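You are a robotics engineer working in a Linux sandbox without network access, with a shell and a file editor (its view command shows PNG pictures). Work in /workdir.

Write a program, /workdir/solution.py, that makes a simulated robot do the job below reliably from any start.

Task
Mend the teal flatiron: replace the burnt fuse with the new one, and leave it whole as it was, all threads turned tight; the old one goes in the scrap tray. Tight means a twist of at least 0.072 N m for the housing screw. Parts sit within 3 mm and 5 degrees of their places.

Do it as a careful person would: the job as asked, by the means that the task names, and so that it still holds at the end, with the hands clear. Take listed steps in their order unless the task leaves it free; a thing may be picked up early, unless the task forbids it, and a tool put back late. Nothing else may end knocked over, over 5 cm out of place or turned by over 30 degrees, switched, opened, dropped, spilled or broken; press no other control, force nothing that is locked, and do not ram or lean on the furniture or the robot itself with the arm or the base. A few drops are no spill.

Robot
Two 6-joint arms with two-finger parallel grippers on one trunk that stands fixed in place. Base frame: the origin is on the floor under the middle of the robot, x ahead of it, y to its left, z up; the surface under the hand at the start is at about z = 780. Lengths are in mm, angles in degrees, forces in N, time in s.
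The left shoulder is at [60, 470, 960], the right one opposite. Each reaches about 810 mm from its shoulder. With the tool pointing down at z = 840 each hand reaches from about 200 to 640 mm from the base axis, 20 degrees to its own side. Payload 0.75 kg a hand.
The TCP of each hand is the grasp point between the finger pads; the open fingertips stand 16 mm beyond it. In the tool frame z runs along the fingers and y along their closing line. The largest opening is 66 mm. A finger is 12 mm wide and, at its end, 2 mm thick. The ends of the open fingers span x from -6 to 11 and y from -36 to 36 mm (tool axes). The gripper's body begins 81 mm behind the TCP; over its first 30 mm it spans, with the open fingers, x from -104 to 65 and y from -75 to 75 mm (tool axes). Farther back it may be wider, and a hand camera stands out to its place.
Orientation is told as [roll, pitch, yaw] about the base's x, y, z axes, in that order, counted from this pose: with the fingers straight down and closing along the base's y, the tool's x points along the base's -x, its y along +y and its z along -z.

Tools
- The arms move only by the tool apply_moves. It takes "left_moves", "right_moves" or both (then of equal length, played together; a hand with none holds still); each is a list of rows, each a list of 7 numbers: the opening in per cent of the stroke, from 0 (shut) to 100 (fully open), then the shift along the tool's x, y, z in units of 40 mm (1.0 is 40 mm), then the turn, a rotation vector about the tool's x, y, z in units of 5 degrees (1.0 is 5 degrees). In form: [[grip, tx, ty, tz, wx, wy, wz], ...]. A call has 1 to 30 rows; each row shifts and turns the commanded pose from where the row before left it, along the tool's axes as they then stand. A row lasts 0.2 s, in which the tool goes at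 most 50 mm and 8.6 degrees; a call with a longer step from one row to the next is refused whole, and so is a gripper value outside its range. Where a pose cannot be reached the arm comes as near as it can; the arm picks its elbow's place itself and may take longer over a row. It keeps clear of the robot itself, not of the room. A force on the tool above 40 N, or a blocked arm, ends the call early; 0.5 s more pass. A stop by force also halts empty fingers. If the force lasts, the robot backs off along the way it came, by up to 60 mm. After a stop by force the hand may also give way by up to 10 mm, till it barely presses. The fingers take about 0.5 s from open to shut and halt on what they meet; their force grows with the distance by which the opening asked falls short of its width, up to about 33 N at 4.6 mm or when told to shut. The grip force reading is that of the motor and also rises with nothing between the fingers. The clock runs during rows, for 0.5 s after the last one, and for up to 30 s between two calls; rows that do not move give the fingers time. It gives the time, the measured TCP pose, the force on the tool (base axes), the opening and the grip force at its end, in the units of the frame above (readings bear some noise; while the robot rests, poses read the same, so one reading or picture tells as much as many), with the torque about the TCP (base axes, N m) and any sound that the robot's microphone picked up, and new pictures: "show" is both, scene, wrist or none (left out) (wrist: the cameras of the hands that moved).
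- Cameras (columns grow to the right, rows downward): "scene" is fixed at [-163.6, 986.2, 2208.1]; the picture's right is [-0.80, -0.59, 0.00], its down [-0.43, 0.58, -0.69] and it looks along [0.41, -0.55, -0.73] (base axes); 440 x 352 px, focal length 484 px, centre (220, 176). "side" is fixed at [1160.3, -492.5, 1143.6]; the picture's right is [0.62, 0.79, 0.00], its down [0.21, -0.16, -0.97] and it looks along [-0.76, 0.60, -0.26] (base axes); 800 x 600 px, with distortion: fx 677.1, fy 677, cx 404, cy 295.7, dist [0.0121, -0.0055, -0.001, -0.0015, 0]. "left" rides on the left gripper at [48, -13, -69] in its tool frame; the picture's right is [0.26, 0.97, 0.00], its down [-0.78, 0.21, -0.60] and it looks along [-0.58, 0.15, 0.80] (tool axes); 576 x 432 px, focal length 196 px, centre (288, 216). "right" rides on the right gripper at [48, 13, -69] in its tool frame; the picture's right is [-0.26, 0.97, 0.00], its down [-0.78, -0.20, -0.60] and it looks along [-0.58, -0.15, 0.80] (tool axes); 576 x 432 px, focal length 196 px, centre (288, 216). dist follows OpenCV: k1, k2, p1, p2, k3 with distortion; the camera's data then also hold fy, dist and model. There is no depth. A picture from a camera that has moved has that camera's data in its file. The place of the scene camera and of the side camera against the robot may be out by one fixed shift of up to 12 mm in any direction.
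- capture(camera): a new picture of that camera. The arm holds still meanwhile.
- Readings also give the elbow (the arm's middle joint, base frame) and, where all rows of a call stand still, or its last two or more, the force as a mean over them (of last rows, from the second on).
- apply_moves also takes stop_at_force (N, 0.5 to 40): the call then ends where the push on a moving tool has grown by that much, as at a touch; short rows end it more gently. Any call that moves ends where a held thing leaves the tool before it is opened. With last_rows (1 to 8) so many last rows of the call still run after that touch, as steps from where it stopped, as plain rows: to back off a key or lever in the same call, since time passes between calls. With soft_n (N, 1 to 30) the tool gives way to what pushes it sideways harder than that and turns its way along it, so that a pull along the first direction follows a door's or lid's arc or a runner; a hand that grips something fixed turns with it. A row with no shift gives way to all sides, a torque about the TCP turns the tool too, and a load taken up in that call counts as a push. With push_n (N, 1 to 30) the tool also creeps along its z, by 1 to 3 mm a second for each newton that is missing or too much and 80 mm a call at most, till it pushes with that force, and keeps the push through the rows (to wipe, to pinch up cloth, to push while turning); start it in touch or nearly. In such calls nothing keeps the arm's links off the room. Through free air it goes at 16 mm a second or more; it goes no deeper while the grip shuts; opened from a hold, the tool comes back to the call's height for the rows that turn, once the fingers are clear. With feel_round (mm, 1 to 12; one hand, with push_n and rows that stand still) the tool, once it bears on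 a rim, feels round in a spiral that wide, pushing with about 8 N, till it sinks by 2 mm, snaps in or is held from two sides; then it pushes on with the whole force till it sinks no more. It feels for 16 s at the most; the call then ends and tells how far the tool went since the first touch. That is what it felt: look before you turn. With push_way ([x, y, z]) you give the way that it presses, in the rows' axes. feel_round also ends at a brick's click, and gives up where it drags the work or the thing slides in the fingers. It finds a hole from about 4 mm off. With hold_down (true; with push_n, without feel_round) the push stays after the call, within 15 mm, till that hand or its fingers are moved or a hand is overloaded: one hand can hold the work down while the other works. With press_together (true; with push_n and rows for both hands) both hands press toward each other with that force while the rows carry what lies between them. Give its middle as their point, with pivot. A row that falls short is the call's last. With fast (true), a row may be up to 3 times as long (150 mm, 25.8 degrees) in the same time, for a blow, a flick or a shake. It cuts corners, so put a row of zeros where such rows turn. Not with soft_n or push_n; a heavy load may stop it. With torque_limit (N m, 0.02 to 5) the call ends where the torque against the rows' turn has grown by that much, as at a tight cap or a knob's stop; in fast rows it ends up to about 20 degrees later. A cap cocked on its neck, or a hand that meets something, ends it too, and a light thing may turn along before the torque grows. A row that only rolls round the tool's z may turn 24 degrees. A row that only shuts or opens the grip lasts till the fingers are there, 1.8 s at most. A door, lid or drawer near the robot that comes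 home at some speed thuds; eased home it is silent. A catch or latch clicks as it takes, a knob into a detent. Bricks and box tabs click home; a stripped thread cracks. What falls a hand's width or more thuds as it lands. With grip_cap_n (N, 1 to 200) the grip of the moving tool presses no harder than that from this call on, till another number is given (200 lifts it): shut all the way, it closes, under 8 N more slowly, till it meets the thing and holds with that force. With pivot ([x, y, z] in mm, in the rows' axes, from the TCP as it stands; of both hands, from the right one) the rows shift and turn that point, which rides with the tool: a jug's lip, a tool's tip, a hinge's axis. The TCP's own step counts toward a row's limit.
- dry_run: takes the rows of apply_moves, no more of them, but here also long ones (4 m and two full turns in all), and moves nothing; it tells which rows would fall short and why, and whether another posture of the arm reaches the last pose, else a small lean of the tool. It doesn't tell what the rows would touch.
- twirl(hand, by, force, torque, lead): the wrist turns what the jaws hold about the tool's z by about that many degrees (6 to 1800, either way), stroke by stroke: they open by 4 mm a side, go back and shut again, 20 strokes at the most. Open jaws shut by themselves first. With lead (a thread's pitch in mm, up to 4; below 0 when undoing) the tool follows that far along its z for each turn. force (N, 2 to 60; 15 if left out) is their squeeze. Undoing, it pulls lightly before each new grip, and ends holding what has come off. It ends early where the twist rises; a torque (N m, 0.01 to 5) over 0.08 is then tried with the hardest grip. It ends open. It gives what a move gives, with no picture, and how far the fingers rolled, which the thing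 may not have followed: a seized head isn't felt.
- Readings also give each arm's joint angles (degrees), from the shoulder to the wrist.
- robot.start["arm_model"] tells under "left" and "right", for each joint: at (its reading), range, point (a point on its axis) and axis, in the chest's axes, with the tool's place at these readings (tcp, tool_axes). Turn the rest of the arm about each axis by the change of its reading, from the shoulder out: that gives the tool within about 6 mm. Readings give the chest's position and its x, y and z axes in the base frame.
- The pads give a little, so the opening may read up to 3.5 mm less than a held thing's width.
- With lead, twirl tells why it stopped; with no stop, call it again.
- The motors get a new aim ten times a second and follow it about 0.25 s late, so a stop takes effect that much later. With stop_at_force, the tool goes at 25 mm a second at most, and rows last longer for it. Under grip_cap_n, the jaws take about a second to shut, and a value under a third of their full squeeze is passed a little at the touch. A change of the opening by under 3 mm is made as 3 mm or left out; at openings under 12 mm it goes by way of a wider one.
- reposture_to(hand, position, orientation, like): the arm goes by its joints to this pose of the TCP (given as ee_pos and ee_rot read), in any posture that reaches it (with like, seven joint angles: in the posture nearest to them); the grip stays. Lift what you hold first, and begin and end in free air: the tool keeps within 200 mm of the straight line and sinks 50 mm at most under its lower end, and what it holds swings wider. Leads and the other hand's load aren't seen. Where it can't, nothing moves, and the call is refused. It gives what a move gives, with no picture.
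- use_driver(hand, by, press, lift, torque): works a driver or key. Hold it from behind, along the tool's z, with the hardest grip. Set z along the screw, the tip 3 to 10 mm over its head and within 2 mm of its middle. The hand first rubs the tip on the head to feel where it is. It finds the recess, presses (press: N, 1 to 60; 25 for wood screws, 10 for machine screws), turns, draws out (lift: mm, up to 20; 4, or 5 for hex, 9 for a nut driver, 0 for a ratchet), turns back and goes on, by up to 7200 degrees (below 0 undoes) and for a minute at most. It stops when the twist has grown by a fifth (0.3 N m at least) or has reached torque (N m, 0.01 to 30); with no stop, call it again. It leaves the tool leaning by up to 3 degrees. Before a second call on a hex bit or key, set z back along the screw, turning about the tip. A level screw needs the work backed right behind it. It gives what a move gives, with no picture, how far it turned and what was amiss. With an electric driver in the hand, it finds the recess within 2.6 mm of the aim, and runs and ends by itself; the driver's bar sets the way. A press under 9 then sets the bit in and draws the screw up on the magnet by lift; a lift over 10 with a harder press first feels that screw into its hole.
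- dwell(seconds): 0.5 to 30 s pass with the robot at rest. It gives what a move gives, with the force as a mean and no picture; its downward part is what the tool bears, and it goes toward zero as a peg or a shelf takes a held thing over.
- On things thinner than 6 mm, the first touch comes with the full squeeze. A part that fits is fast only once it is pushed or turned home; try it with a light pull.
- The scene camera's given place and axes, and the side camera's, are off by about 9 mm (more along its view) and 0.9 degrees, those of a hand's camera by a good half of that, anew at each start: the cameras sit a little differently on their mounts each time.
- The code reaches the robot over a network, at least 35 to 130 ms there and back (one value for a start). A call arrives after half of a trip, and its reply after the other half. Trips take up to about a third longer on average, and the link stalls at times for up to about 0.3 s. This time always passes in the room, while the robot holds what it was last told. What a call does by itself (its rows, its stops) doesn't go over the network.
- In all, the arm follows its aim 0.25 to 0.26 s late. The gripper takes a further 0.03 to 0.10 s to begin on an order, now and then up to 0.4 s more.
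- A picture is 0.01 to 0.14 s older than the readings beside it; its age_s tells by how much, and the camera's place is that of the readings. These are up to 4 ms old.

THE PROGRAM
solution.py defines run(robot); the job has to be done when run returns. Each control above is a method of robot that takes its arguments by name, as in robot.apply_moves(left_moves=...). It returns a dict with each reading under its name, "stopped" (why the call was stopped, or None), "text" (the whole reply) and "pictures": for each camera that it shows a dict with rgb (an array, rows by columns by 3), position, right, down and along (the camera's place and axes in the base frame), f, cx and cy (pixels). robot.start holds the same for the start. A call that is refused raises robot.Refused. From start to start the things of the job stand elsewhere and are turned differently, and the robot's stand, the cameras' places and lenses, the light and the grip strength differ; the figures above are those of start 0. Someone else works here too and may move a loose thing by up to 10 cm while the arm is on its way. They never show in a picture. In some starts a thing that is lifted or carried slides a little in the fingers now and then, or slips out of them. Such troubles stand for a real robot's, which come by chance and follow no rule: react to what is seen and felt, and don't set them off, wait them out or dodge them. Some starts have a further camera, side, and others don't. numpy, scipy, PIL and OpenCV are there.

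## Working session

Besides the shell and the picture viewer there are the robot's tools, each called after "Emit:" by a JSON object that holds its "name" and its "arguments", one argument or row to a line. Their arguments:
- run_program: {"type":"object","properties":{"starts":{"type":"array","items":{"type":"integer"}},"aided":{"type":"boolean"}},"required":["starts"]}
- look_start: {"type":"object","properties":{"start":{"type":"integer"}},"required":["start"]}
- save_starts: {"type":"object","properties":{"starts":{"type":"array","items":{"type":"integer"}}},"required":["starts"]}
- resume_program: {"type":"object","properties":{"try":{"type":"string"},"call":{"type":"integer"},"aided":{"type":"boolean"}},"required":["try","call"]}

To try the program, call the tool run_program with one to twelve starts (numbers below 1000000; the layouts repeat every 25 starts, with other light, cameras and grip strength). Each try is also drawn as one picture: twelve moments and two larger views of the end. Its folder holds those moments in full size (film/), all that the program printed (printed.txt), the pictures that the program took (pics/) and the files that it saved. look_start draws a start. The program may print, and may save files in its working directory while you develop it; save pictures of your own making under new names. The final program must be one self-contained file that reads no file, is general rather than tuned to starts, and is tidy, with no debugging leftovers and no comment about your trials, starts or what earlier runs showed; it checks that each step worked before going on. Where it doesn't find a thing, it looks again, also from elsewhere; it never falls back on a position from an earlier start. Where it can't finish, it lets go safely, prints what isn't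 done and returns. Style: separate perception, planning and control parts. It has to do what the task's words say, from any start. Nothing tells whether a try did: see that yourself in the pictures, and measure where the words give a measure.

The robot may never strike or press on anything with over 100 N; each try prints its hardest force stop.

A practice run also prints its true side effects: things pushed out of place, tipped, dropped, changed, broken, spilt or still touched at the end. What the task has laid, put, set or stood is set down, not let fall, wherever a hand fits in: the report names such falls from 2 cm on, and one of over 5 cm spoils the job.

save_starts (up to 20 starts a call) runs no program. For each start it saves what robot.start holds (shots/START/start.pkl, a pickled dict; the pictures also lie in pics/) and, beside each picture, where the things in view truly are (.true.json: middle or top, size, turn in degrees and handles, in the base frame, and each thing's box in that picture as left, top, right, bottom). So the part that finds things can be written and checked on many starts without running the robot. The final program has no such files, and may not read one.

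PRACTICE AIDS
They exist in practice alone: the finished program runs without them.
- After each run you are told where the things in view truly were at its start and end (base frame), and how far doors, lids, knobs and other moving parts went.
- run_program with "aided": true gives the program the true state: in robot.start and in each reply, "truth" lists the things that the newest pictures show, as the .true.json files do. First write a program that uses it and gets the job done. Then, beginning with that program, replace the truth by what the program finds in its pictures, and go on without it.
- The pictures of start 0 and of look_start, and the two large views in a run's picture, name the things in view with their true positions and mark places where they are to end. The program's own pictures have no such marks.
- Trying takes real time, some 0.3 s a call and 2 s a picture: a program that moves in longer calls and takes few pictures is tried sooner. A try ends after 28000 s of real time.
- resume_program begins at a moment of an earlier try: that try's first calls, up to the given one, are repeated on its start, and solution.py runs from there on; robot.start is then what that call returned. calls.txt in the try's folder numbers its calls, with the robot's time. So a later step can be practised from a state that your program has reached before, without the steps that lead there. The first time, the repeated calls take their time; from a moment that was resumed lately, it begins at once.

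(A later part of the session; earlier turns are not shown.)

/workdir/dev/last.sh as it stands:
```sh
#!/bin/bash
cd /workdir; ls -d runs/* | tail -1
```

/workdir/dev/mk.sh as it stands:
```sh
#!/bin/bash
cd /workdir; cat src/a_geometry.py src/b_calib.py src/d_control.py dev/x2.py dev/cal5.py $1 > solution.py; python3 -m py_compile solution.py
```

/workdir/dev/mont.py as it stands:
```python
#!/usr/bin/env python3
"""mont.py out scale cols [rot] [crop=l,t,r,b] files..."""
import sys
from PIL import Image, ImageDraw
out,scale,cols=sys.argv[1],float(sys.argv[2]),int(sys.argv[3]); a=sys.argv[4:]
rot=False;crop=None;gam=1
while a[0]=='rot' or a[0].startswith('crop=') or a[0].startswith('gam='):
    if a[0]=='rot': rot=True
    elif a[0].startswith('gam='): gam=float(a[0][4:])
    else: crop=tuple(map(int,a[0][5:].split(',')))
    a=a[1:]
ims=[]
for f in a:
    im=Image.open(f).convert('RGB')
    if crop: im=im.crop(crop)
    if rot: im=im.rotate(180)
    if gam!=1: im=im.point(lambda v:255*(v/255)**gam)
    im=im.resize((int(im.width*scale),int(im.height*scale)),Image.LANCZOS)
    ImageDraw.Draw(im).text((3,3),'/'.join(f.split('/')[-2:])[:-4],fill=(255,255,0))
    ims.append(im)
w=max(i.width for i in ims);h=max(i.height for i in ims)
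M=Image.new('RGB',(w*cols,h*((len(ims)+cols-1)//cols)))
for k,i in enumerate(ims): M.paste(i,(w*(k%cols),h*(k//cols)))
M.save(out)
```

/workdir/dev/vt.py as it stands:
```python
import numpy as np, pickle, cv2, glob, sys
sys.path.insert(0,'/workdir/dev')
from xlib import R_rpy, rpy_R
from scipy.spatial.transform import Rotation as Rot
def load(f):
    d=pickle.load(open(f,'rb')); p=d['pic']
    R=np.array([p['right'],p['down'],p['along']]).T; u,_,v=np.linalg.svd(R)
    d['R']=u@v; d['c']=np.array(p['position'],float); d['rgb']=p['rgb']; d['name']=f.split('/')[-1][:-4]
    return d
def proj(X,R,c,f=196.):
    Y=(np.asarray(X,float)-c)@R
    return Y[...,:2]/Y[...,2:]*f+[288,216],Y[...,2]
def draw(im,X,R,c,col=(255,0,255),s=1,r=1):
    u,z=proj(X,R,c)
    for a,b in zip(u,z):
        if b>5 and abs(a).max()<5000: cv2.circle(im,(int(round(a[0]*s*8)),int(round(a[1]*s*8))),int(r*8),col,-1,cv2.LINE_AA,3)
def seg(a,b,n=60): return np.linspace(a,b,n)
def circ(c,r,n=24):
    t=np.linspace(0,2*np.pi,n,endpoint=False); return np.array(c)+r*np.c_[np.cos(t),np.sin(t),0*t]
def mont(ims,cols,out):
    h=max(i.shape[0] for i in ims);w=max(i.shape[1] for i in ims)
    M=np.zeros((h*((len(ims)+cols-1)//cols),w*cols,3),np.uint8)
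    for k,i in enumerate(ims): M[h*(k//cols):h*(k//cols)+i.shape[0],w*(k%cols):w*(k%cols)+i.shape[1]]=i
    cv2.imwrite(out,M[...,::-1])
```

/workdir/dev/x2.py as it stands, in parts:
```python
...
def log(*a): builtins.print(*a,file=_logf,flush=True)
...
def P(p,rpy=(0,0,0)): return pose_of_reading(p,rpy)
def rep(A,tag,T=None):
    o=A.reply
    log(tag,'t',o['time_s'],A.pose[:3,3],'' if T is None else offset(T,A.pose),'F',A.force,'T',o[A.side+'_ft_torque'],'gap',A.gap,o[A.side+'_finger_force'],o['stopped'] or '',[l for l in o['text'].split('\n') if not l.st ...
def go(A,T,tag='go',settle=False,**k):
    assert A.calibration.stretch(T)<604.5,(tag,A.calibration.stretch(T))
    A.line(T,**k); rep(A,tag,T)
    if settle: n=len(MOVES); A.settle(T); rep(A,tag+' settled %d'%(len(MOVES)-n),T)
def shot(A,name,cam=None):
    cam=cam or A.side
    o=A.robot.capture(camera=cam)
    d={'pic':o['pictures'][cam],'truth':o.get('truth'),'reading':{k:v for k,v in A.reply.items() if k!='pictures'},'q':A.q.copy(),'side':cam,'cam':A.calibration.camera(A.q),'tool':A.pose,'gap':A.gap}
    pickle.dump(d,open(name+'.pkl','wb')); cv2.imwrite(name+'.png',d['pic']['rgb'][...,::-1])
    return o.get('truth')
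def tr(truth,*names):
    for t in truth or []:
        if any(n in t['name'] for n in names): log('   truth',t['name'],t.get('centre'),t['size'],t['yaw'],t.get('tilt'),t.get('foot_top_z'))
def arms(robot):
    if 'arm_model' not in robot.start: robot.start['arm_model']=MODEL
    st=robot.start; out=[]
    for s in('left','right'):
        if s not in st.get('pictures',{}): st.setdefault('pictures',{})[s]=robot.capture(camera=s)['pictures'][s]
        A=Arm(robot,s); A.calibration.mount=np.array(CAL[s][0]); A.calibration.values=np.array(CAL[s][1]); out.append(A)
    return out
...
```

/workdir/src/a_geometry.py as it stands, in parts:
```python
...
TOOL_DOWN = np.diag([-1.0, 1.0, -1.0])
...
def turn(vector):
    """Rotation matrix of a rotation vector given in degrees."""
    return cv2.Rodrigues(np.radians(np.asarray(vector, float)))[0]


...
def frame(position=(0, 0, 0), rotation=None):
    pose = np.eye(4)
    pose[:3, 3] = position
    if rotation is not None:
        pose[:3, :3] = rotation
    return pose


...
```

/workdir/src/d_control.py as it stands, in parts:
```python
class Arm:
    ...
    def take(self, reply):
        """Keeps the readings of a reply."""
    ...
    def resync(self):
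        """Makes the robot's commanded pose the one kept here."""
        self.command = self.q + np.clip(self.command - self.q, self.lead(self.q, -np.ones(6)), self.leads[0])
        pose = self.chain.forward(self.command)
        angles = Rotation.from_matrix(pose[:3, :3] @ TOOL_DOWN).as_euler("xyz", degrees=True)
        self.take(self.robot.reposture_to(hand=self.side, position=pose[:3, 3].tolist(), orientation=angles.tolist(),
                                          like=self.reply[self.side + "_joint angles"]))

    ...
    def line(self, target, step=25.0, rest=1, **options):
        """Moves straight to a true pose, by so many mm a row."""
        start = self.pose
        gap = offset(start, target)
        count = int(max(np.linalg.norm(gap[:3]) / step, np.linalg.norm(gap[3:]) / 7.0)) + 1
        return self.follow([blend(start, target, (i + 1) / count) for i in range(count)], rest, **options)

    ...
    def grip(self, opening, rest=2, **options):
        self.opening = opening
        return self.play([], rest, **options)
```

```bash
cd /workdir && cat dev/sfm.py dev/fitcal.py
```

```text
"""offline: true camera poses of a picture set from SIFT tracks and the board's edges"""
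import sys; sys.path.insert(0,'/workdir/dev')
from vt import *
import scipy.sparse as sp, scipy.sparse.linalg as spl
from scipy.ndimage import map_coordinates
ZB=792.
def fmask(d):
    g=cv2.GaussianBlur(d['rgb'].max(2),(0,0),1.)
    n,l=cv2.connectedComponents((g<45).astype(np.uint8))
    ids=set(l[-1,:150])|set(l[-1,-150:])|set(l[250:,0])|set(l[250:,-1]); ids.discard(0)
    return np.isin(l,list(ids))
def feats(d,mask):
    g=cv2.cvtColor(d['rgb'],cv2.COLOR_RGB2GRAY)
    s=cv2.SIFT_create(contrastThreshold=0.015,enable_precise_upscale=True)
    k,de=s.detectAndCompute(g,(~mask).astype(np.uint8))
    de=np.sqrt(de/de.sum(1,keepdims=True))
    return np.array([x.pt for x in k])+0.5,de
def rays(d,u):
    r=np.c_[(u-[288,216])/196.,np.ones(len(u))]@d['R'].T
    return r/np.linalg.norm(r,axis=1)[:,None]
def match(D,tol,ratio=.8):
    M=[]
    for i,a in enumerate(D):
        for j in range(i):
            b=D[j]
            S=a['de']@b['de'].T
            ra,rb=rays(a,a['u']),rays(b,b['u']); t=b['c']-a['c']; t/=np.linalg.norm(t)+1e-9
            n=np.cross(ra,t); n/=np.linalg.norm(n,axis=1)[:,None]+1e-9
            ok=(abs(n@rb.T)<tol)&((ra@t)[:,None]>(rb@t)[None]-tol)
            dist=np.sqrt(np.maximum(2-2*S,0)); d2=np.where(ok,dist,9)
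            k=d2.argmin(1); best=d2[np.arange(len(k)),k]
            sec=np.partition(dist if tol>.03 else np.where(abs(n@rb.T)<tol*4,dist,9),1,axis=1)[:,1]
            g=(best<ratio*sec)&(best<.5)&(d2.argmin(0)[k]==np.arange(len(k)))
            ia=np.nonzero(g)[0]; ib=k[g]
            if tol>.03:
                if len(ia)<12: continue
                E,m=cv2.findEssentialMat((a['u'][ia]-[288,216])/196,(b['u'][ib]-[288,216])/196,np.eye(3),cv2.RANSAC,.999,.8/196)
                if m is None or m.sum()<10: continue
                ia,ib=ia[m.ravel()>0],ib[m.ravel()>0]
            M+=[(best[x],(i,x),(j,y)) for x,y in zip(ia,ib)]
    M.sort(); T={}
    for _,a,b in M:
        A,B=T.setdefault(a,[a]),T.setdefault(b,[b])
        if A is B or {x[0] for x in A}&{x[0] for x in B}: continue
        A+=B
        for x in B:T[x]=A
    return [t for t in {id(t):t for t in T.values()}.values() if len(t)>=3]
def tri(cs,rs):
    P=np.eye(3)-rs[:,:,None]*rs[:,None]
    return np.linalg.solve(P.sum(0)+1e-7*np.eye(3),np.einsum('nij,nj->i',P,cs))
def jac(X,R,c):
    Y=np.einsum('ni,nij->nj',X-c,R) if R.ndim==3 else (X-c)@R
    z=Y[:,2]; u=Y[:,:2]/z[:,None]*196+[288,216]
    A=np.zeros((len(X),2,3)); A[:,0,0]=A[:,1,1]=196/z; A[:,:,2]=-196*Y[:,:2]/z[:,None]**2
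    JX=A@(np.swapaxes(R,-1,-2))
    Jw=np.cross(JX,(X-c)[:,None,:])
    return u,z,JX,np.concatenate([-JX,Jw],2)
def sample(img,P):
    return cv2.remap(img,(P[...,0]-.5).astype(np.float32),(P[...,1]-.5).astype(np.float32),cv2.INTER_LINEAR,borderMode=cv2.BORDER_REPLICATE)
def board_edges(d,board,L):
    cx,cy=board; B=np.array([[cx-160,cy-390,ZB],[cx+160,cy-390,ZB],[cx+160,cy+390,ZB],[cx-160,cy+390,ZB]])
    img=np.log(d['rgb'].astype(np.float32)+8); out=[]
    G=np.stack(np.meshgrid(np.arange(cx-150,cx+150,15),np.arange(cy-380,cy+380,15),[ZB]),-1).reshape(-1,3)
    u,z=proj(G,d['R'],d['c']); ok=(z>10)&(u[:,0]>0)&(u[:,0]<575)&(u[:,1]>0)&(u[:,1]<431); u=u[ok].astype(int); u=u[~d['mask'][u[:,1],u[:,0]]]
    if len(u)<10: return np.zeros((0,3)),np.zeros((0,2)),np.zeros((0,2))
    ref=np.median(img[u[:,1],u[:,0]],0)
    for i in range(4):
        X=seg(B[i],B[(i+1)%4],600); t=(B[(i+1)%4]-B[i]); t/=np.linalg.norm(t)
        u,z=proj(X,d['R'],d['c']); u2,_=proj(X+t*.1,d['R'],d['c']); u3,_=proj(X+[t[1],-t[0],0],d['R'],d['c'])
        ok=(z>10)&(u[:,0]>4)&(u[:,0]<572)&(u[:,1]>4)&(u[:,1]<428)
        if ok.sum()<2: continue
        X,u,u2,u3=X[ok],u[ok],u2[ok],u3[ok]
        _,k=np.unique((np.r_[0,np.cumsum(np.linalg.norm(np.diff(u,axis=0),axis=1))]/4).astype(int),return_index=True)
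        X,u,u2,u3=X[k],u[k],u2[k],u3[k]
        tt=(u2-u);tt/=np.linalg.norm(tt,axis=1)[:,None]; n=np.c_[tt[:,1],-tt[:,0]]; n*=np.sign(((u3-u)*n).sum(1))[:,None]
        s=np.arange(-L-4,L+4.01,.5); P=u[:,None]+s[None,:,None]*n[:,None]
        p=sum(sample(img,P+tt[:,None]*o) for o in(-1,0,1))/3
        bad=sample(d['mask'].astype(np.float32),P)>0
        df=p-ref; lum=df.mean(2); isb=(np.linalg.norm(df-lum[...,None],axis=2)<.06)&(abs(lum)<.45)
        g=np.linalg.norm(p[:,2:]-p[:,:-2],axis=2); g=np.pad(g,((0,0),(1,1)))
        for a in range(len(u)):
            c=[k for k in range(8,len(s)-8) if g[a,k]>.06 and g[a,k]>=g[a,k-1] and g[a,k]>g[a,k+1] and g[a,k]>=.7*g[a,k-3:k+3].max() and isb[a,k-8:k-4].all() and not isb[a,k+3:k+8].all() and not bad[a,k-8:k+8].any()]
            if not c: continue
            k=c[0]; o=.5*(g[a,k-1]-g[a,k+1])/(g[a,k-1]-2*g[a,k]+g[a,k+1])
            out.append((X[a],u[a]+n[a]*(s[k]+o*.5),n[a]))
    if not out: return np.zeros((0,3)),np.zeros((0,2)),np.zeros((0,2))
    return [np.array(x) for x in zip(*out)]
def ba(D,tracks,E,scales,prior=(15.,4.)):
    X=[];ci=[];pi=[];U=[]
    for t in tracks:
        cs=np.array([D[i]['c'] for i,_ in t]); rs=np.array([rays(D[i],D[i]['u'][k:k+1])[0] for i,k in t])
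        x=tri(cs,rs)
        if (((x-cs)*rs).sum(1)<40).any() or np.linalg.norm(x-cs[0])>3000 or (rs@rs.T).min()>np.cos(.03): continue
        for i,k in t: ci.append(i);pi.append(len(X));U.append(D[i]['u'][k])
        X.append(x)
    X,ci,pi,U=map(np.array,(X,ci,pi,U)); N=len(D)
    for sc in scales:
        Rs=np.array([d['R'] for d in D]);cs=np.array([d['c'] for d in D])
        u,z,JX,JC=jac(X[pi],Rs[ci],cs[ci]); r=U-u; e=np.linalg.norm(r,axis=1); w=np.sqrt(1/(1+(e/sc)**2))*(z>10)
        m=len(u); rows=np.arange(2*m).reshape(m,2,1)
        J=sp.coo_matrix((np.r_[(JC*w[:,None,None]).ravel(),(JX*w[:,None,None]).ravel()],(np.r_[np.broadcast_to(rows,(m,2,6)).ravel(),np.broadcast_to(rows,(m,2,3)).ravel()],np.r_[np.broadcast_to(ci[:,None,None]*6+np.arange(6),(m,2,6)).ravel(),np.broadcast_to(6*N+pi[:,None,None]*3+np.arange(3),(m,2,3)).ravel()])),shape=(2*m,6*N+3*len(X))).tocsr()
        H=(J.T@J).tolil(); g=J.T@(r*w[:,None]).ravel(); ee=[]
        Hc=np.zeros((N,6,6))
        for i,d in enumerate(D):
            pw=.3**2/np.r_[[prior[0]]*3,[np.radians(prior[1])]*3]**2
            Hc[i]+=np.diag(pw); g[6*i:6*i+6]+=pw*np.r_[d['c0']-d['c'],Rot.from_matrix(d['R0']@d['R'].T).as_rotvec()]
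            if E and len(E[i][0]):
                P,q,n=E[i]; u,z,_,Jc=jac(P,d['R'],d['c']); re=((q-u)*n).sum(1); Je=np.einsum('ni,nij->nj',n,Jc); we=1/(1+(re/sc)**2)
                Hc[i]+=Je.T@(Je*we[:,None]); g[6*i:6*i+6]+=Je.T@(we*re); ee+=list(abs(re))
        H=(J.T@J)+sp.block_diag(list(Hc)+[sp.eye(3*len(X))*1e-6])
        dx=spl.spsolve(H.tocsc(),g)
        for i,d in enumerate(D):
            d['c']=d['c']+dx[6*i:6*i+3]; d['R']=Rot.from_rotvec(dx[6*i+3:6*i+6]).as_matrix()@d['R']
        X=X+dx[6*N:].reshape(-1,3)
    print('tracks',len(X),'obs',m,'med',np.median(e).round(2),'edge med',np.median(ee).round(2) if ee else None,len(ee))
    for i,d in enumerate(D): d['nf']=int(((ci==i)&(e<1)).sum())
    return X
def solve(files,board):
    D=[load(f) for f in files]
    for d in D:
        d['R0'],d['c0']=d['R'].copy(),d['c'].copy()
        d['mask']=cv2.dilate(fmask(d).astype(np.uint8),np.ones((5,5),np.uint8))>0
        d['u'],d['de']=feats(d,d['mask'])
    T=match(D,.12)
    E=[board_edges(d,board,22) for d in D]
    ba(D,T,E,[20,10,10,5,5,3,2,2,1])
    for L,tol in((10,.02),(4,.008),(3,.006)):
        E=[board_edges(d,board,L) for d in D]; T=match(D,tol)
        X=ba(D,T,E,[3,2,1,1,.5,.5,.4])
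    for d,e in zip(D,E): d['ne']=len(e[0]); del d['de']
    return D,X
if __name__=='__main__':
    D,X=solve(sorted(glob.glob(sys.argv[1])),(float(sys.argv[2]),float(sys.argv[3])))
    pickle.dump((D,X),open(sys.argv[4],'wb'))
import sys,pickle,types; sys.path.insert(0,'dev')
for f in('a_geometry','b_calib','d_control'): exec(open(f'/workdir/src/{f}.py').read())
from scipy.optimize import least_squares
np.set_printoptions(precision=2,suppress=True,linewidth=200)
D,X=pickle.load(open(sys.argv[1],'rb')); S=pickle.load(open(sys.argv[2],'rb')); CAL={}
for side in('left','right'):
    A=Arm(types.SimpleNamespace(start=S),side); data=[]
    for d in D:
        if np.linalg.norm(np.array(d['reading'][side+'_ee_pos'])-d['c0'])>100 or d['name']=='v44': continue
        A.take(d['reading']); data.append((A.q,frame(d['c'],d['R'])))
    C=A.calibration
    f=lambda x:np.array([offset(C.camera(q,x),T) for q,T in data])
    r=least_squares(lambda x:np.r_[(f(x)/([.3]*3+[.05]*3)).ravel(),x/C.SPREAD],C.values); print(side,f(r.x).std(0),r.x)
    CAL[side]=(C.mount.tolist(),r.x.tolist())
open(sys.argv[3],'w').write('\nCAL=%r\nMODEL=%r\n'%(CAL,S['arm_model']))
```

```bash
cd /workdir && cat > dev/rect.py <<'EOF'
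"""rectify solved views onto a plane, with a grid"""
import sys; sys.path.insert(0,'/workdir/dev')
from vt import *
def rect(d,origin,a,b,ra,rb,s=4,grid=10,gam=.8,f=196.,c0=(288,216)):
    A,B=np.meshgrid(np.arange(ra[0],ra[1],1/s)+.5/s,np.arange(rb[1],rb[0],-1/s)-.5/s)
    X=np.array(origin)+A[...,None]*np.array(a)+B[...,None]*np.array(b)
    Y=(X-d['c'])@d['R']; u=Y[...,:2]/np.maximum(Y[...,2:],1e-3)*f+c0
    im=cv2.remap(d['rgb'],(u[...,0]-.5).astype(np.float32),(u[...,1]-.5).astype(np.float32),cv2.INTER_CUBIC)
    im=(255*(im/255.)**gam).astype(np.uint8); ov=im.copy()
    if grid:
        for x in np.arange(np.ceil(ra[0]/grid)*grid,ra[1],grid):
            p=int((x-ra[0])*s); cv2.line(ov,(p,0),(p,im.shape[0]),(255,255,0) if x%(5*grid)==0 else (255,255,255),1)
        for y in np.arange(np.ceil(rb[0]/grid)*grid,rb[1],grid):
            p=int((rb[1]-y)*s); cv2.line(ov,(0,p),(im.shape[1],p),(255,255,0) if y%(5*grid)==0 else (255,255,255),1)
        im=cv2.addWeighted(im,.7,ov,.3,0)
        st=grid if grid*s>=36 else 2*grid
        for x in np.arange(np.ceil(ra[0]/st)*st,ra[1],st): cv2.putText(im,'%d'%x,(int((x-ra[0])*s)-8,im.shape[0]-4),0,.35,(255,0,255),1,cv2.LINE_AA)
        for y in np.arange(np.ceil(rb[0]/st)*st,rb[1],st): cv2.putText(im,'%d'%y,(1,int((rb[1]-y)*s)+4),0,.35,(255,0,255),1,cv2.LINE_AA)
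    cv2.putText(im,d['name'],(30,12),0,.45,(255,255,0),1,cv2.LINE_AA)
    return im
EOF
python3 - <<'EOF'
import pickle,numpy as np
np.set_printoptions(precision=2,suppress=True)
V,X=pickle.load(open('/workdir/data/s5_whole.pkl','rb'))
for v in V: print(v['name'],(v['c']-[355,133,0]).round(0),v['R'][:,2])
EOF
```

```text
v00 [  46.   55. 1043.] [-0.41 -0.08 -0.91]
v01 [  58.   33. 1067.] [-0.15 -0.16 -0.98]
v02 [  75.  133. 1041.] [-0.45 -0.6  -0.66]
v03 [  65.  137. 1063.] [-0.29 -0.61 -0.74]
v04 [  49.   47. 1075.] [-0.16 -0.38 -0.91]
v05 [  63.  -16. 1066.] [-0.07 -0.48 -0.87]
v06 [ 73. 303. 994.] [-0.06 -0.9  -0.43]
v07 [  15.  155. 1036.] [ 0.06 -0.78 -0.62]
v08 [ -44.   24. 1080.] [ 0.24 -0.45 -0.86]
v09 [  17.  170. 1058.] [ 0.24 -0.46 -0.86]
v10 [ -27.   20. 1034.] [ 0.33 -0.52 -0.79]
v11 [ -40.   16. 1081.] [ 0.23 -0.18 -0.96]
v12 [   4.   71. 1064.] [ 0.18 -0.35 -0.92]
v13 [ -41.  156. 1033.] [ 0.44 -0.63 -0.64]
v14 [ -59.   91. 1056.] [ 0.48 -0.14 -0.87]
v15 [-131.  179. 1024.] [ 0.74 -0.36 -0.56]
v16 [  -6.  -19. 1080.] [ 0.32 -0.06 -0.95]
v17 [-106.  133. 1012.] [ 0.76 -0.28 -0.59]
v18 [-120.    6. 1067.] [ 0.54 -0.18 -0.82]
v19 [-134.  -66. 1022.] [ 0.77 -0.02 -0.64]
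v20 [-110.  -54. 1047.] [ 0.52  0.15 -0.84]
v21 [ -54.  -26. 1069.] [ 0.29  0.35 -0.89]
v22 [-111.   24. 1030.] [ 0.58  0.4  -0.71]
v23 [-139.  -48. 1046.] [ 0.6   0.18 -0.78]
v24 [-106.  -41. 1035.] [ 0.67  0.17 -0.72]
v25 [   8.   95. 1061.] [ 0.1   0.27 -0.96]
v26 [ -76.   11. 1040.] [ 0.24  0.27 -0.93]
v27 [ -61.   48. 1058.] [ 0.15  0.47 -0.87]
v28 [ -22.  -52. 1045.] [ 0.02  0.55 -0.83]
v29 [ -51.  -55. 1039.] [ 0.1  0.6 -0.8]
v30 [ -33.  -76. 1086.] [-0.01  0.55 -0.84]
v31 [ -18.  -74. 1034.] [ 0.09  0.79 -0.61]
v32 [  13. -104. 1081.] [-0.15  0.37 -0.92]
v33 [   4. -140. 1035.] [-0.28  0.58 -0.76]
v34 [ -16. -188. 1048.] [-0.1   0.62 -0.77]
v35 [  45.  -83. 1019.] [-0.36  0.6  -0.72]
v36 [ -81. -103. 1067.] [ 0.48 -0.15 -0.87]
v37 [-211. -145. 1002.] [ 0.87  0.15 -0.47]
v38 [-165. -194.  990.] [ 0.71  0.51 -0.49]
v39 [-141. -199. 1038.] [ 0.67  0.4  -0.63]
v40 [  -9. -283. 1050.] [ 0.24  0.69 -0.68]
v41 [ -64. -235. 1020.] [ 0.34  0.68 -0.65]
v42 [ -78. -192. 1010.] [ 0.21  0.57 -0.79]
v43 [ -15. -223. 1022.] [-0.04  0.71 -0.7 ]
v44 [ 116. -250. 1021.] [-0.48  0.68 -0.56]
v45 [  60. -162. 1015.] [-0.42  0.53 -0.74]
```

```bash
cd /workdir && python3 - <<'EOF'
import sys; sys.path.insert(0,'dev')
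from rect import *
V,X=pickle.load(open('data/s5_whole.pkl','rb')); V={v['name']:v for v in V}
ims=[rect(V[n],[355,133,0],[0,1,0],[0,0,1],(-150,135),(785,945),s=3.2) for n in('v19','v37','v17','v24')]
mont(ims,2,'v/a.png')
EOF
```

```text
(no output)
```

View /workdir/v/a.png

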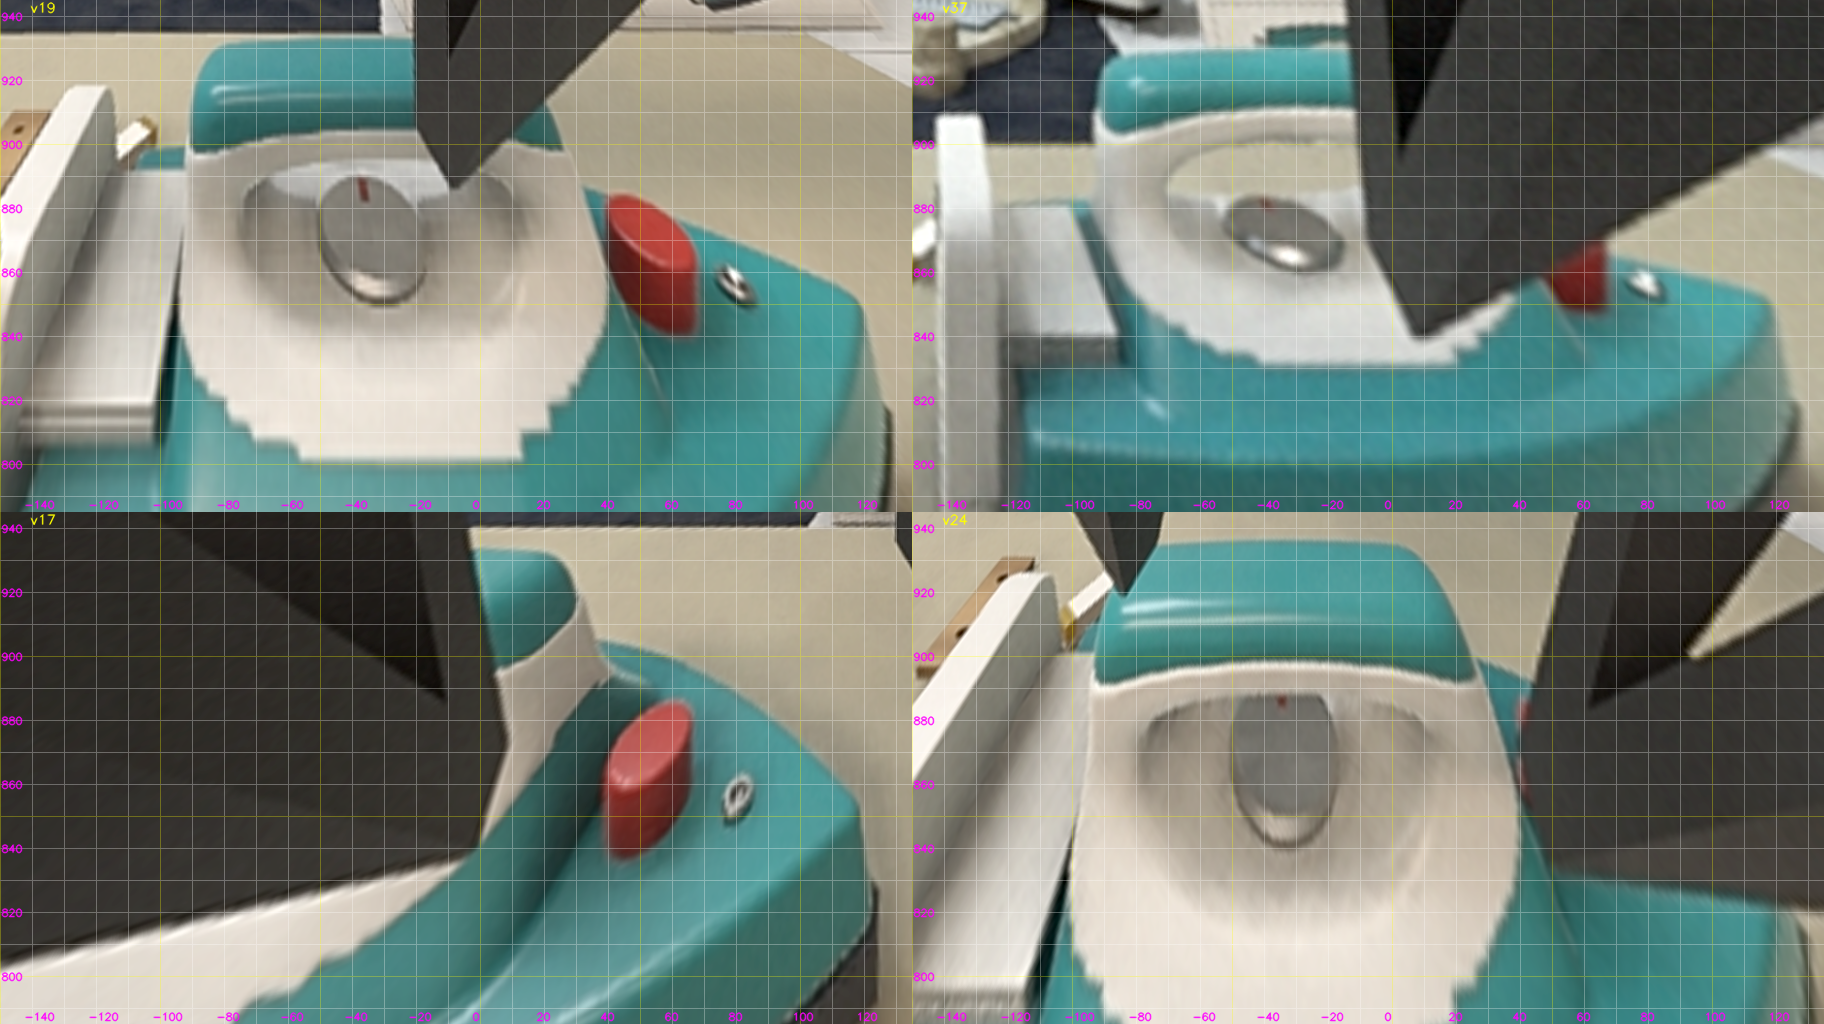

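```bash
cd /workdir && cat > dev/e10.py <<'EOF'
def run(robot):
    L,R=arms(robot); L.opening=16; L.resync(); R.resync()
    R.grip(16)
    for k,yaw in enumerate((-19,11,41,71,101,131)):
        go(R,P([540,-300,1020],[0,0,yaw]),settle=True); shot(R,'f%d'%k,'side')
    go(R,P([250,-300,1040]))
    Y=[0,0,-90]
    go(L,P([354,221,882],Y),step=4,settle=True); shot(L,'a1')
    go(L,P([354,221,873],Y),step=2,settle=True); shot(L,'a2')
    go(L,P([354,221,869.5],Y),step=2,settle=True); shot(L,'a3'); shot(L,'a3s','side')
    for k in range(3):
        o=robot.twirl(hand='left',by=-40,force=30,lead=-1.0); L.take(o); log(o['text']); 
        tr(shot(L,'b%d'%k),'screw','housing')
EOF
dev/mk.sh dev/e10.py
```

```text
(no output)
```

Emit:
{"name": "resume_program", "arguments": {
  "try": "012_start5",
  "call": 69,
  "aided": true
}}

```text
start 5: the program ran to its end; ended at 161 s after 59 calls; force stops 0; side effects: ti screw is still touched; picture: runs/014_start5/film.png
truly, at the start (base frame, mm): black skirt middle [355.0, 133.0, 818.0], turned 90.0 degrees; teal housing middle [354.0, 132.0, 874.0], turned 90.0 degrees; new fuse middle [461.0, -13.0, 800.0], turned -53.0 degrees; housing screw middle [355.0, 214.0, 850.0], turned 90.0 degrees; red steam needle middle [355.0, 187.0, 841.0], turned 90.0 degrees; white heel rest middle [355.0, 16.0, 856.0], turned 90.0 degrees; scrap top [415.0, -190.0, 797.0], turned -90.0 degrees; cross screwdriver middle [300.0, -150.0, 808.0], turned -90.0 degrees; scrap tray middle [415.0, -190.0, 804.0], turned -90.0 degrees; grey soleplate middle [355.0, 118.0, 822.0], turned 90.0 degrees; iron job board middle [415.0, 120.0, 791.0], turned -90.0 degrees
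truly, at the end (base frame, mm): black skirt middle [355.0, 140.0, 818.0], turned 90.0 degrees; teal housing middle [355.0, 139.0, 874.0], turned 90.0 degrees; new fuse middle [461.0, -13.0, 800.0], turned -53.0 degrees; housing screw middle [355.0, 32.0, 850.0], turned 90.0 degrees; housing screw middle [354.0, 221.0, 851.0], turned -150.0 degrees; red steam needle middle [355.0, 194.0, 841.0], turned 90.0 degrees; white heel rest middle [498.0, 418.0, 837.0], turned 91.0 degrees; scrap top [415.0, -190.0, 797.0], turned -90.0 degrees; grey soleplate middle [355.0, 125.0, 822.0], turned 90.0 degrees; iron job board middle [415.0, 120.0, 791.0], turned -90.0 degrees; cross screwdriver middle [300.0, -150.0, 808.0], turned -90.0 degrees; scrap tray middle [415.0, -190.0, 804.0], turned -90.0 degrees; iron leaflet middle [695.0, 400.0, 913.0], turned -90.0 degrees
truly, parts that move: large fibre router front antenna turns from 4 (shut) to 95 (open) degrees: 4.4 at the start, 4.4 to 4.4 on the way, 4.4 at the end
```

```bash
cd /workdir && D=$(dev/last.sh); cat $D/log.txt | grep -v '^right\|^chest\|screwdriver\|elbow' | cut -c1-220 | tail -n +12; dev/mont.py v/a.png 3 3 crop=190,120,390,270 $D/a1.png $D/a2.png $D/a3.png $D/b0.png $D/b1.png $D/b2.png
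```

```text
go settled 5 t 127.7 [ 539.7 -299.4 1020.6] [-0.3  0.6  0.6  0.2 -0.3  0.1] F [4.8 1.1 0.5] T [-0.06, 0.07, 0.0] gap 16.0 0.1  
go t 132.4 [ 250.5 -299.8 1038.6] [ 0.5  0.2 -1.4 -0.4  0.1  0. ] F [4.1 2.  0.7] T [0.07, -0.08, -0.01] gap 16.0 0.1  
go t 133.8 [351.9 221.9 878. ] [-2.1  0.9 -4.   0.5  0.4 -0. ] F [ 1.4 -0.9  2. ] T [0.05, 0.09, 0.03] gap 15.4 0.1  
go settled 6 t 139.8 [354.5 221.  880.2] [ 0.5  0.  -1.8 -0.4 -0.3 -0.1] F [-0.4  0.9  0.2] T [-0.09, -0.1, -0.01] gap 15.4 0.0  
go t 141.5 [352.3 222.5 870.6] [-1.7  1.5 -2.4  0.2  0.4 -0.1] F [ 0.5 -0.2  2.8] T [0.03, 0.11, 0.0] gap 15.4 0.0  
go settled 2 t 143.5 [353.7 220.6 872.7] [-0.3 -0.4 -0.3 -0.3 -0.6 -0. ] F [ 2.6 -2.3 -1.4] T [0.03, 0.08, -0.02] gap 15.4 0.1  
go t 144.8 [352.9 221.1 869.5] [-1.1  0.1 -0.   0.2  0.  -0.1] F [-3.7  2.5  4.1] T [-0.03, -0.03, 0.01] gap 15.7 0.6  
go settled 1 t 145.8 [354.1 220.7 869.4] [ 0.1 -0.3 -0.1 -0.2  0.1 -0.1] F [-4.4  1.8 10.1] T [0.25, 0.16, 0.09] gap 15.7 1.2  
time_s: 151.6
left_ee_pos: [352.7, 219.1, 870.6]
left_ee_rot: [0.2, -1.0, -50.5]
left_force: [-2.8, 2.7, -0.4]
left_mean force: [-2.29, 1.9, -0.38]
left_ft_torque: [-0.08, -0.1, 0.0]
left_finger_gap: 14.8
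left_finger_force: 0.0
left_joint angles: [40.6, 14.3, 0.0, 109.2, -0.1, 55.5, -9.8]
fingers rolled: -40.0
strokes: 1
   truth teal housing [355.0, 139.0, 874.0] [247.0, 119.0, 105.0] 91.0 0 [821.0, 927.0]
   truth housing screw [356.0, 32.0, 850.0] [9.0, 9.0, 15.0] 91.0 0 [843.0, 858.0]
   truth housing screw [354.0, 221.0, 850.0] [9.0, 9.0, 15.0] 130.0 0 [843.0, 858.0]
time_s: 156.9
left_ee_pos: [353.5, 219.8, 870.8]
left_ee_rot: [-0.4, -0.9, -10.4]
left_force: [-1.4, 1.0, 0.0]
left_mean force: [-1.59, 1.35, -0.41]
left_ft_torque: [-0.04, -0.07, -0.01]
left_finger_gap: 14.8
left_finger_force: 0.1
left_joint angles: [40.5, 14.3, 0.0, 109.1, -0.1, 55.6, 30.2]
fingers rolled: -40.0
strokes: 1
   truth teal housing [355.0, 138.0, 874.0] [247.0, 119.0, 105.0] 91.0 0 [821.0, 927.0]
   truth housing screw [356.0, 30.0, 850.0] [9.0, 9.0, 15.0] 91.0 0 [843.0, 858.0]
   truth housing screw [354.0, 219.0, 850.0] [9.0, 9.0, 15.0] 170.0 0 [843.0, 858.0]
time_s: 160.8
left_ee_pos: [352.5, 218.0, 871.3]
left_ee_rot: [-0.9, -0.4, 29.4]
left_force: [1.2, -3.0, -4.0]
left_ft_torque: [0.01, 0.06, 0.02]
left_finger_gap: 7.6
left_finger_force: 32.7
left_joint angles: [40.8, 14.3, 0.0, 109.0, -0.1, 55.6, 70.2]
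heard: pop
fingers rolled: -40.0
strokes: 1
stopped: it has come off its thread and is still held
   truth teal housing [355.0, 139.0, 874.0] [247.0, 119.0, 105.0] 90.0 0 [821.0, 927.0]
   truth housing screw [355.0, 32.0, 850.0] [9.0, 9.0, 15.0] 90.0 0 [843.0, 858.0]
   truth housing screw [354.0, 221.0, 851.0] [9.0, 9.0, 15.0] -150.0 0 [843.0, 858.0]
```

View /workdir/v/a.png

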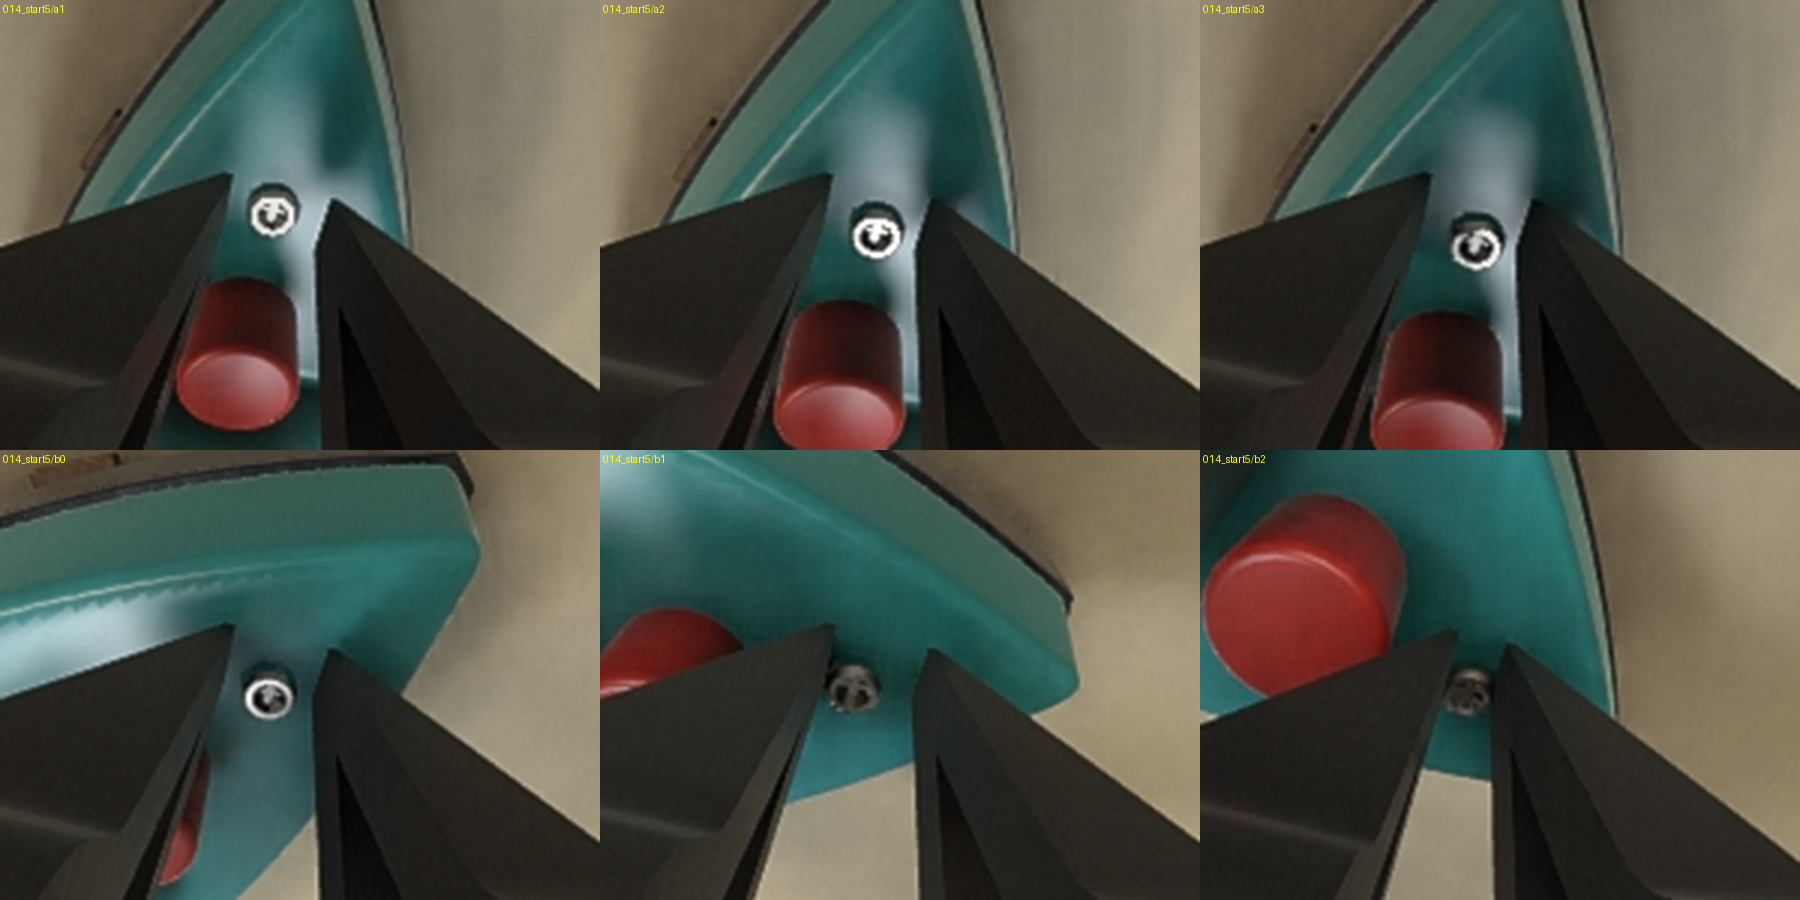

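```bash
cd /workdir
D=$(dev/last.sh); python3 - <<EOF
import sys; sys.path.insert(0,'dev')
from rect import *
ims=[]
for k in range(6):
    d=load('$D/f%d.pkl'%k); p=d['pic']; T=pickle.load(open('$D/f%d.pkl'%k,'rb'))
    t=np.array([540,-300,1020.]); v=t-d['c']; v[2]=0; v/=np.linalg.norm(v); a=np.array([v[1],-v[0],0])
    ims.append(rect(d,t,a,[0,0,1],(-80,80),(-40,120),s=3.6,f=p['f'],c0=(p['cx'],p['cy']),gam=.6))
mont(ims,3,'v/a.png')
EOF
```

```text
(no output)
```

View /workdir/v/a.png

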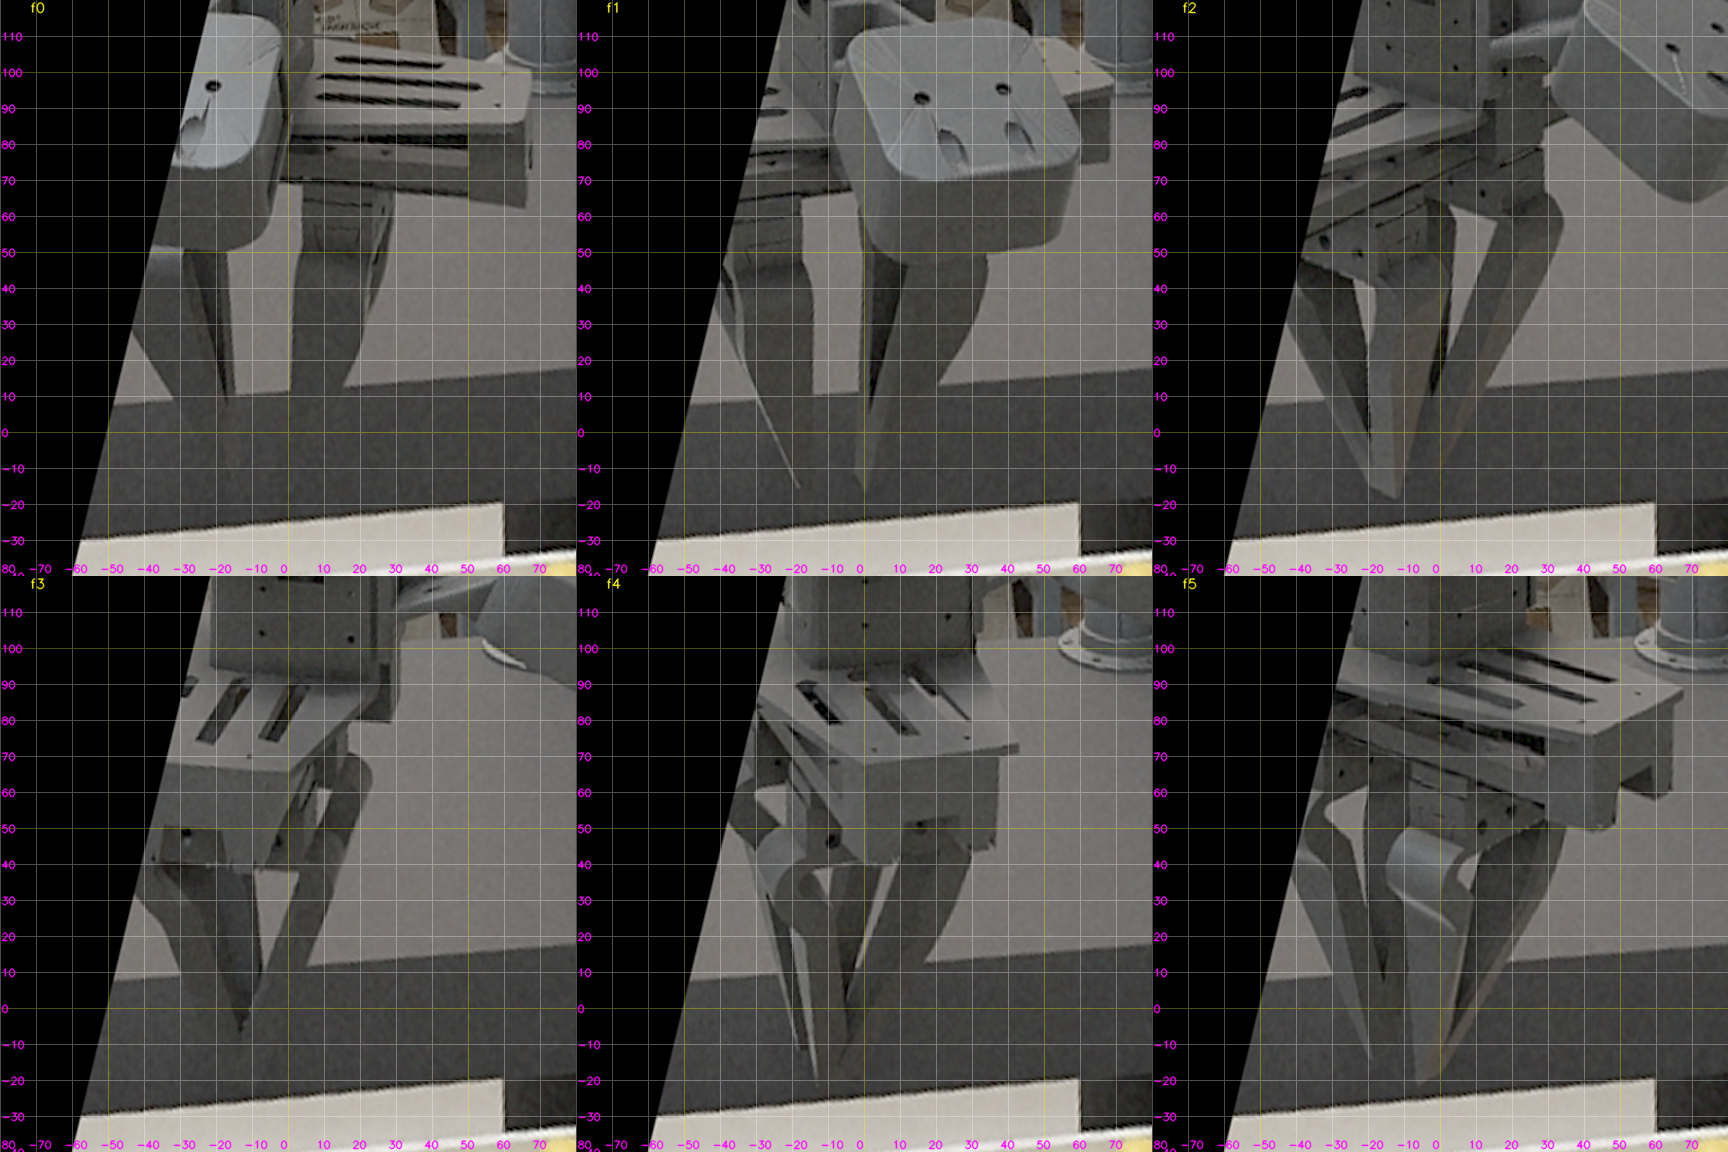

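```bash
cd /workdir
cat >> dev/x2.py <<'EOF'
def TP(tip,yaw=0,tilt=0,toward=0,reach=16):
    """tool pose with the fingertip at tip, top leaning toward azimuth"""
    a=np.radians(toward); Rm=turn(np.array([-np.sin(a),np.cos(a),0])*tilt)@turn([0,0,yaw])@TOOL_DOWN
    return frame(np.array(tip,float)-Rm[:,2]*reach,Rm)
def roll(T,a): return T@frame((0,0,0),turn([0,0,a]))
def tw(A,**k):
    o=A.robot.twirl(hand=A.side,**k); A.take(o); rep(A,'twirl %s'%k)
EOF
sed -i "s/if not l.startswith(('left','right','chest','time_s'))/if not l.startswith(('left','right','chest','time_s','stopped'))/; s/o\['stopped'\] or ''/(o['stopped'] or '')[:70]/" dev/x2.py
tail -3 runs/014_start5/calls.txt
cat > dev/e11.py <<'EOF'
def run(robot):
    L,R=arms(robot); L.opening=16
    L.take(robot.apply_moves(left_moves=[[24,0,0,0,0,0,0]]*3)); rep(L,'open')
    L.take(robot.apply_moves(left_moves=[[24,0,0,-.25,0,0,0]]*3)); L.resync(); R.resync()
    tr(shot(L,'c0'),'screw')
    go(L,P([354,260,1000],[0,0,0])); go(L,P([300,330,1000],[0,0,0]))
    R.grip(16)
    go(R,TP([355,-20,950],90,18,-90))
    go(R,TP([355,26,873],90,18,-90),settle=True); shot(R,'c1')
    T=TP([355,32,854.5],90,18,-90)
    go(R,T@frame((0,0,-6)),step=3,settle=True); shot(R,'c2')
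    go(R,T,step=2,settle=True); shot(R,'c3'); shot(R,'c3s','side')
    for k in range(4):
        R.take(robot.apply_moves(right_moves=[[24,0,0,0,0,0,(20 if k==0 else 40)/5/2]]*2)); rep(R,'back')
        tw(R,by=-40,force=30,lead=-1.0)
        tr(shot(R,'d%d'%k),'screw','housing')
        if R.reply['stopped']: break
EOF
dev/mk.sh dev/e11.py
```

```text
126 157.0 s capture
127 160.8 s twirl
128 160.9 s capture
```

Emit:
{"name": "resume_program", "arguments": {
  "try": "014_start5",
  "call": 128,
  "aided": true
}}

```text
start 5: the program ran to its end; ended at 222 s after 47 calls; force stops 0; side effects: none; picture: runs/015_start5/film.png
truly, at the start (base frame, mm): black skirt middle [355.0, 133.0, 818.0], turned 90.0 degrees; teal housing middle [354.0, 132.0, 874.0], turned 90.0 degrees; new fuse middle [461.0, -13.0, 800.0], turned -53.0 degrees; housing screw middle [355.0, 214.0, 850.0], turned 90.0 degrees; red steam needle middle [355.0, 187.0, 841.0], turned 90.0 degrees; white heel rest middle [355.0, 16.0, 856.0], turned 90.0 degrees; scrap top [415.0, -190.0, 797.0], turned -90.0 degrees; cross screwdriver middle [300.0, -150.0, 808.0], turned -90.0 degrees; scrap tray middle [415.0, -190.0, 804.0], turned -90.0 degrees; grey soleplate middle [355.0, 118.0, 822.0], turned 90.0 degrees; iron job board middle [415.0, 120.0, 791.0], turned -90.0 degrees
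truly, at the end (base frame, mm): black skirt middle [355.0, 136.0, 818.0], turned 89.0 degrees; teal housing middle [354.0, 134.0, 874.0], turned 89.0 degrees; new fuse middle [461.0, -13.0, 800.0], turned -53.0 degrees; housing screw middle [353.0, 27.0, 851.0], turned -134.0 degrees; housing screw middle [357.0, 216.0, 851.0], turned -152.0 degrees; red steam needle middle [355.0, 189.0, 841.0], turned 90.0 degrees; white heel rest middle [498.0, 418.0, 837.0], turned 91.0 degrees; scrap top [415.0, -190.0, 797.0], turned -90.0 degrees; grey soleplate middle [355.0, 121.0, 822.0], turned 89.0 degrees; iron job board middle [415.0, 120.0, 791.0], turned -90.0 degrees; cross screwdriver middle [300.0, -150.0, 808.0], turned -90.0 degrees; scrap tray middle [415.0, -190.0, 804.0], turned -90.0 degrees; iron leaflet middle [695.0, 400.0, 913.0], turned -90.0 degrees; red steam seal middle [783.0, -38.0, 809.0], turned -90.0 degrees
```

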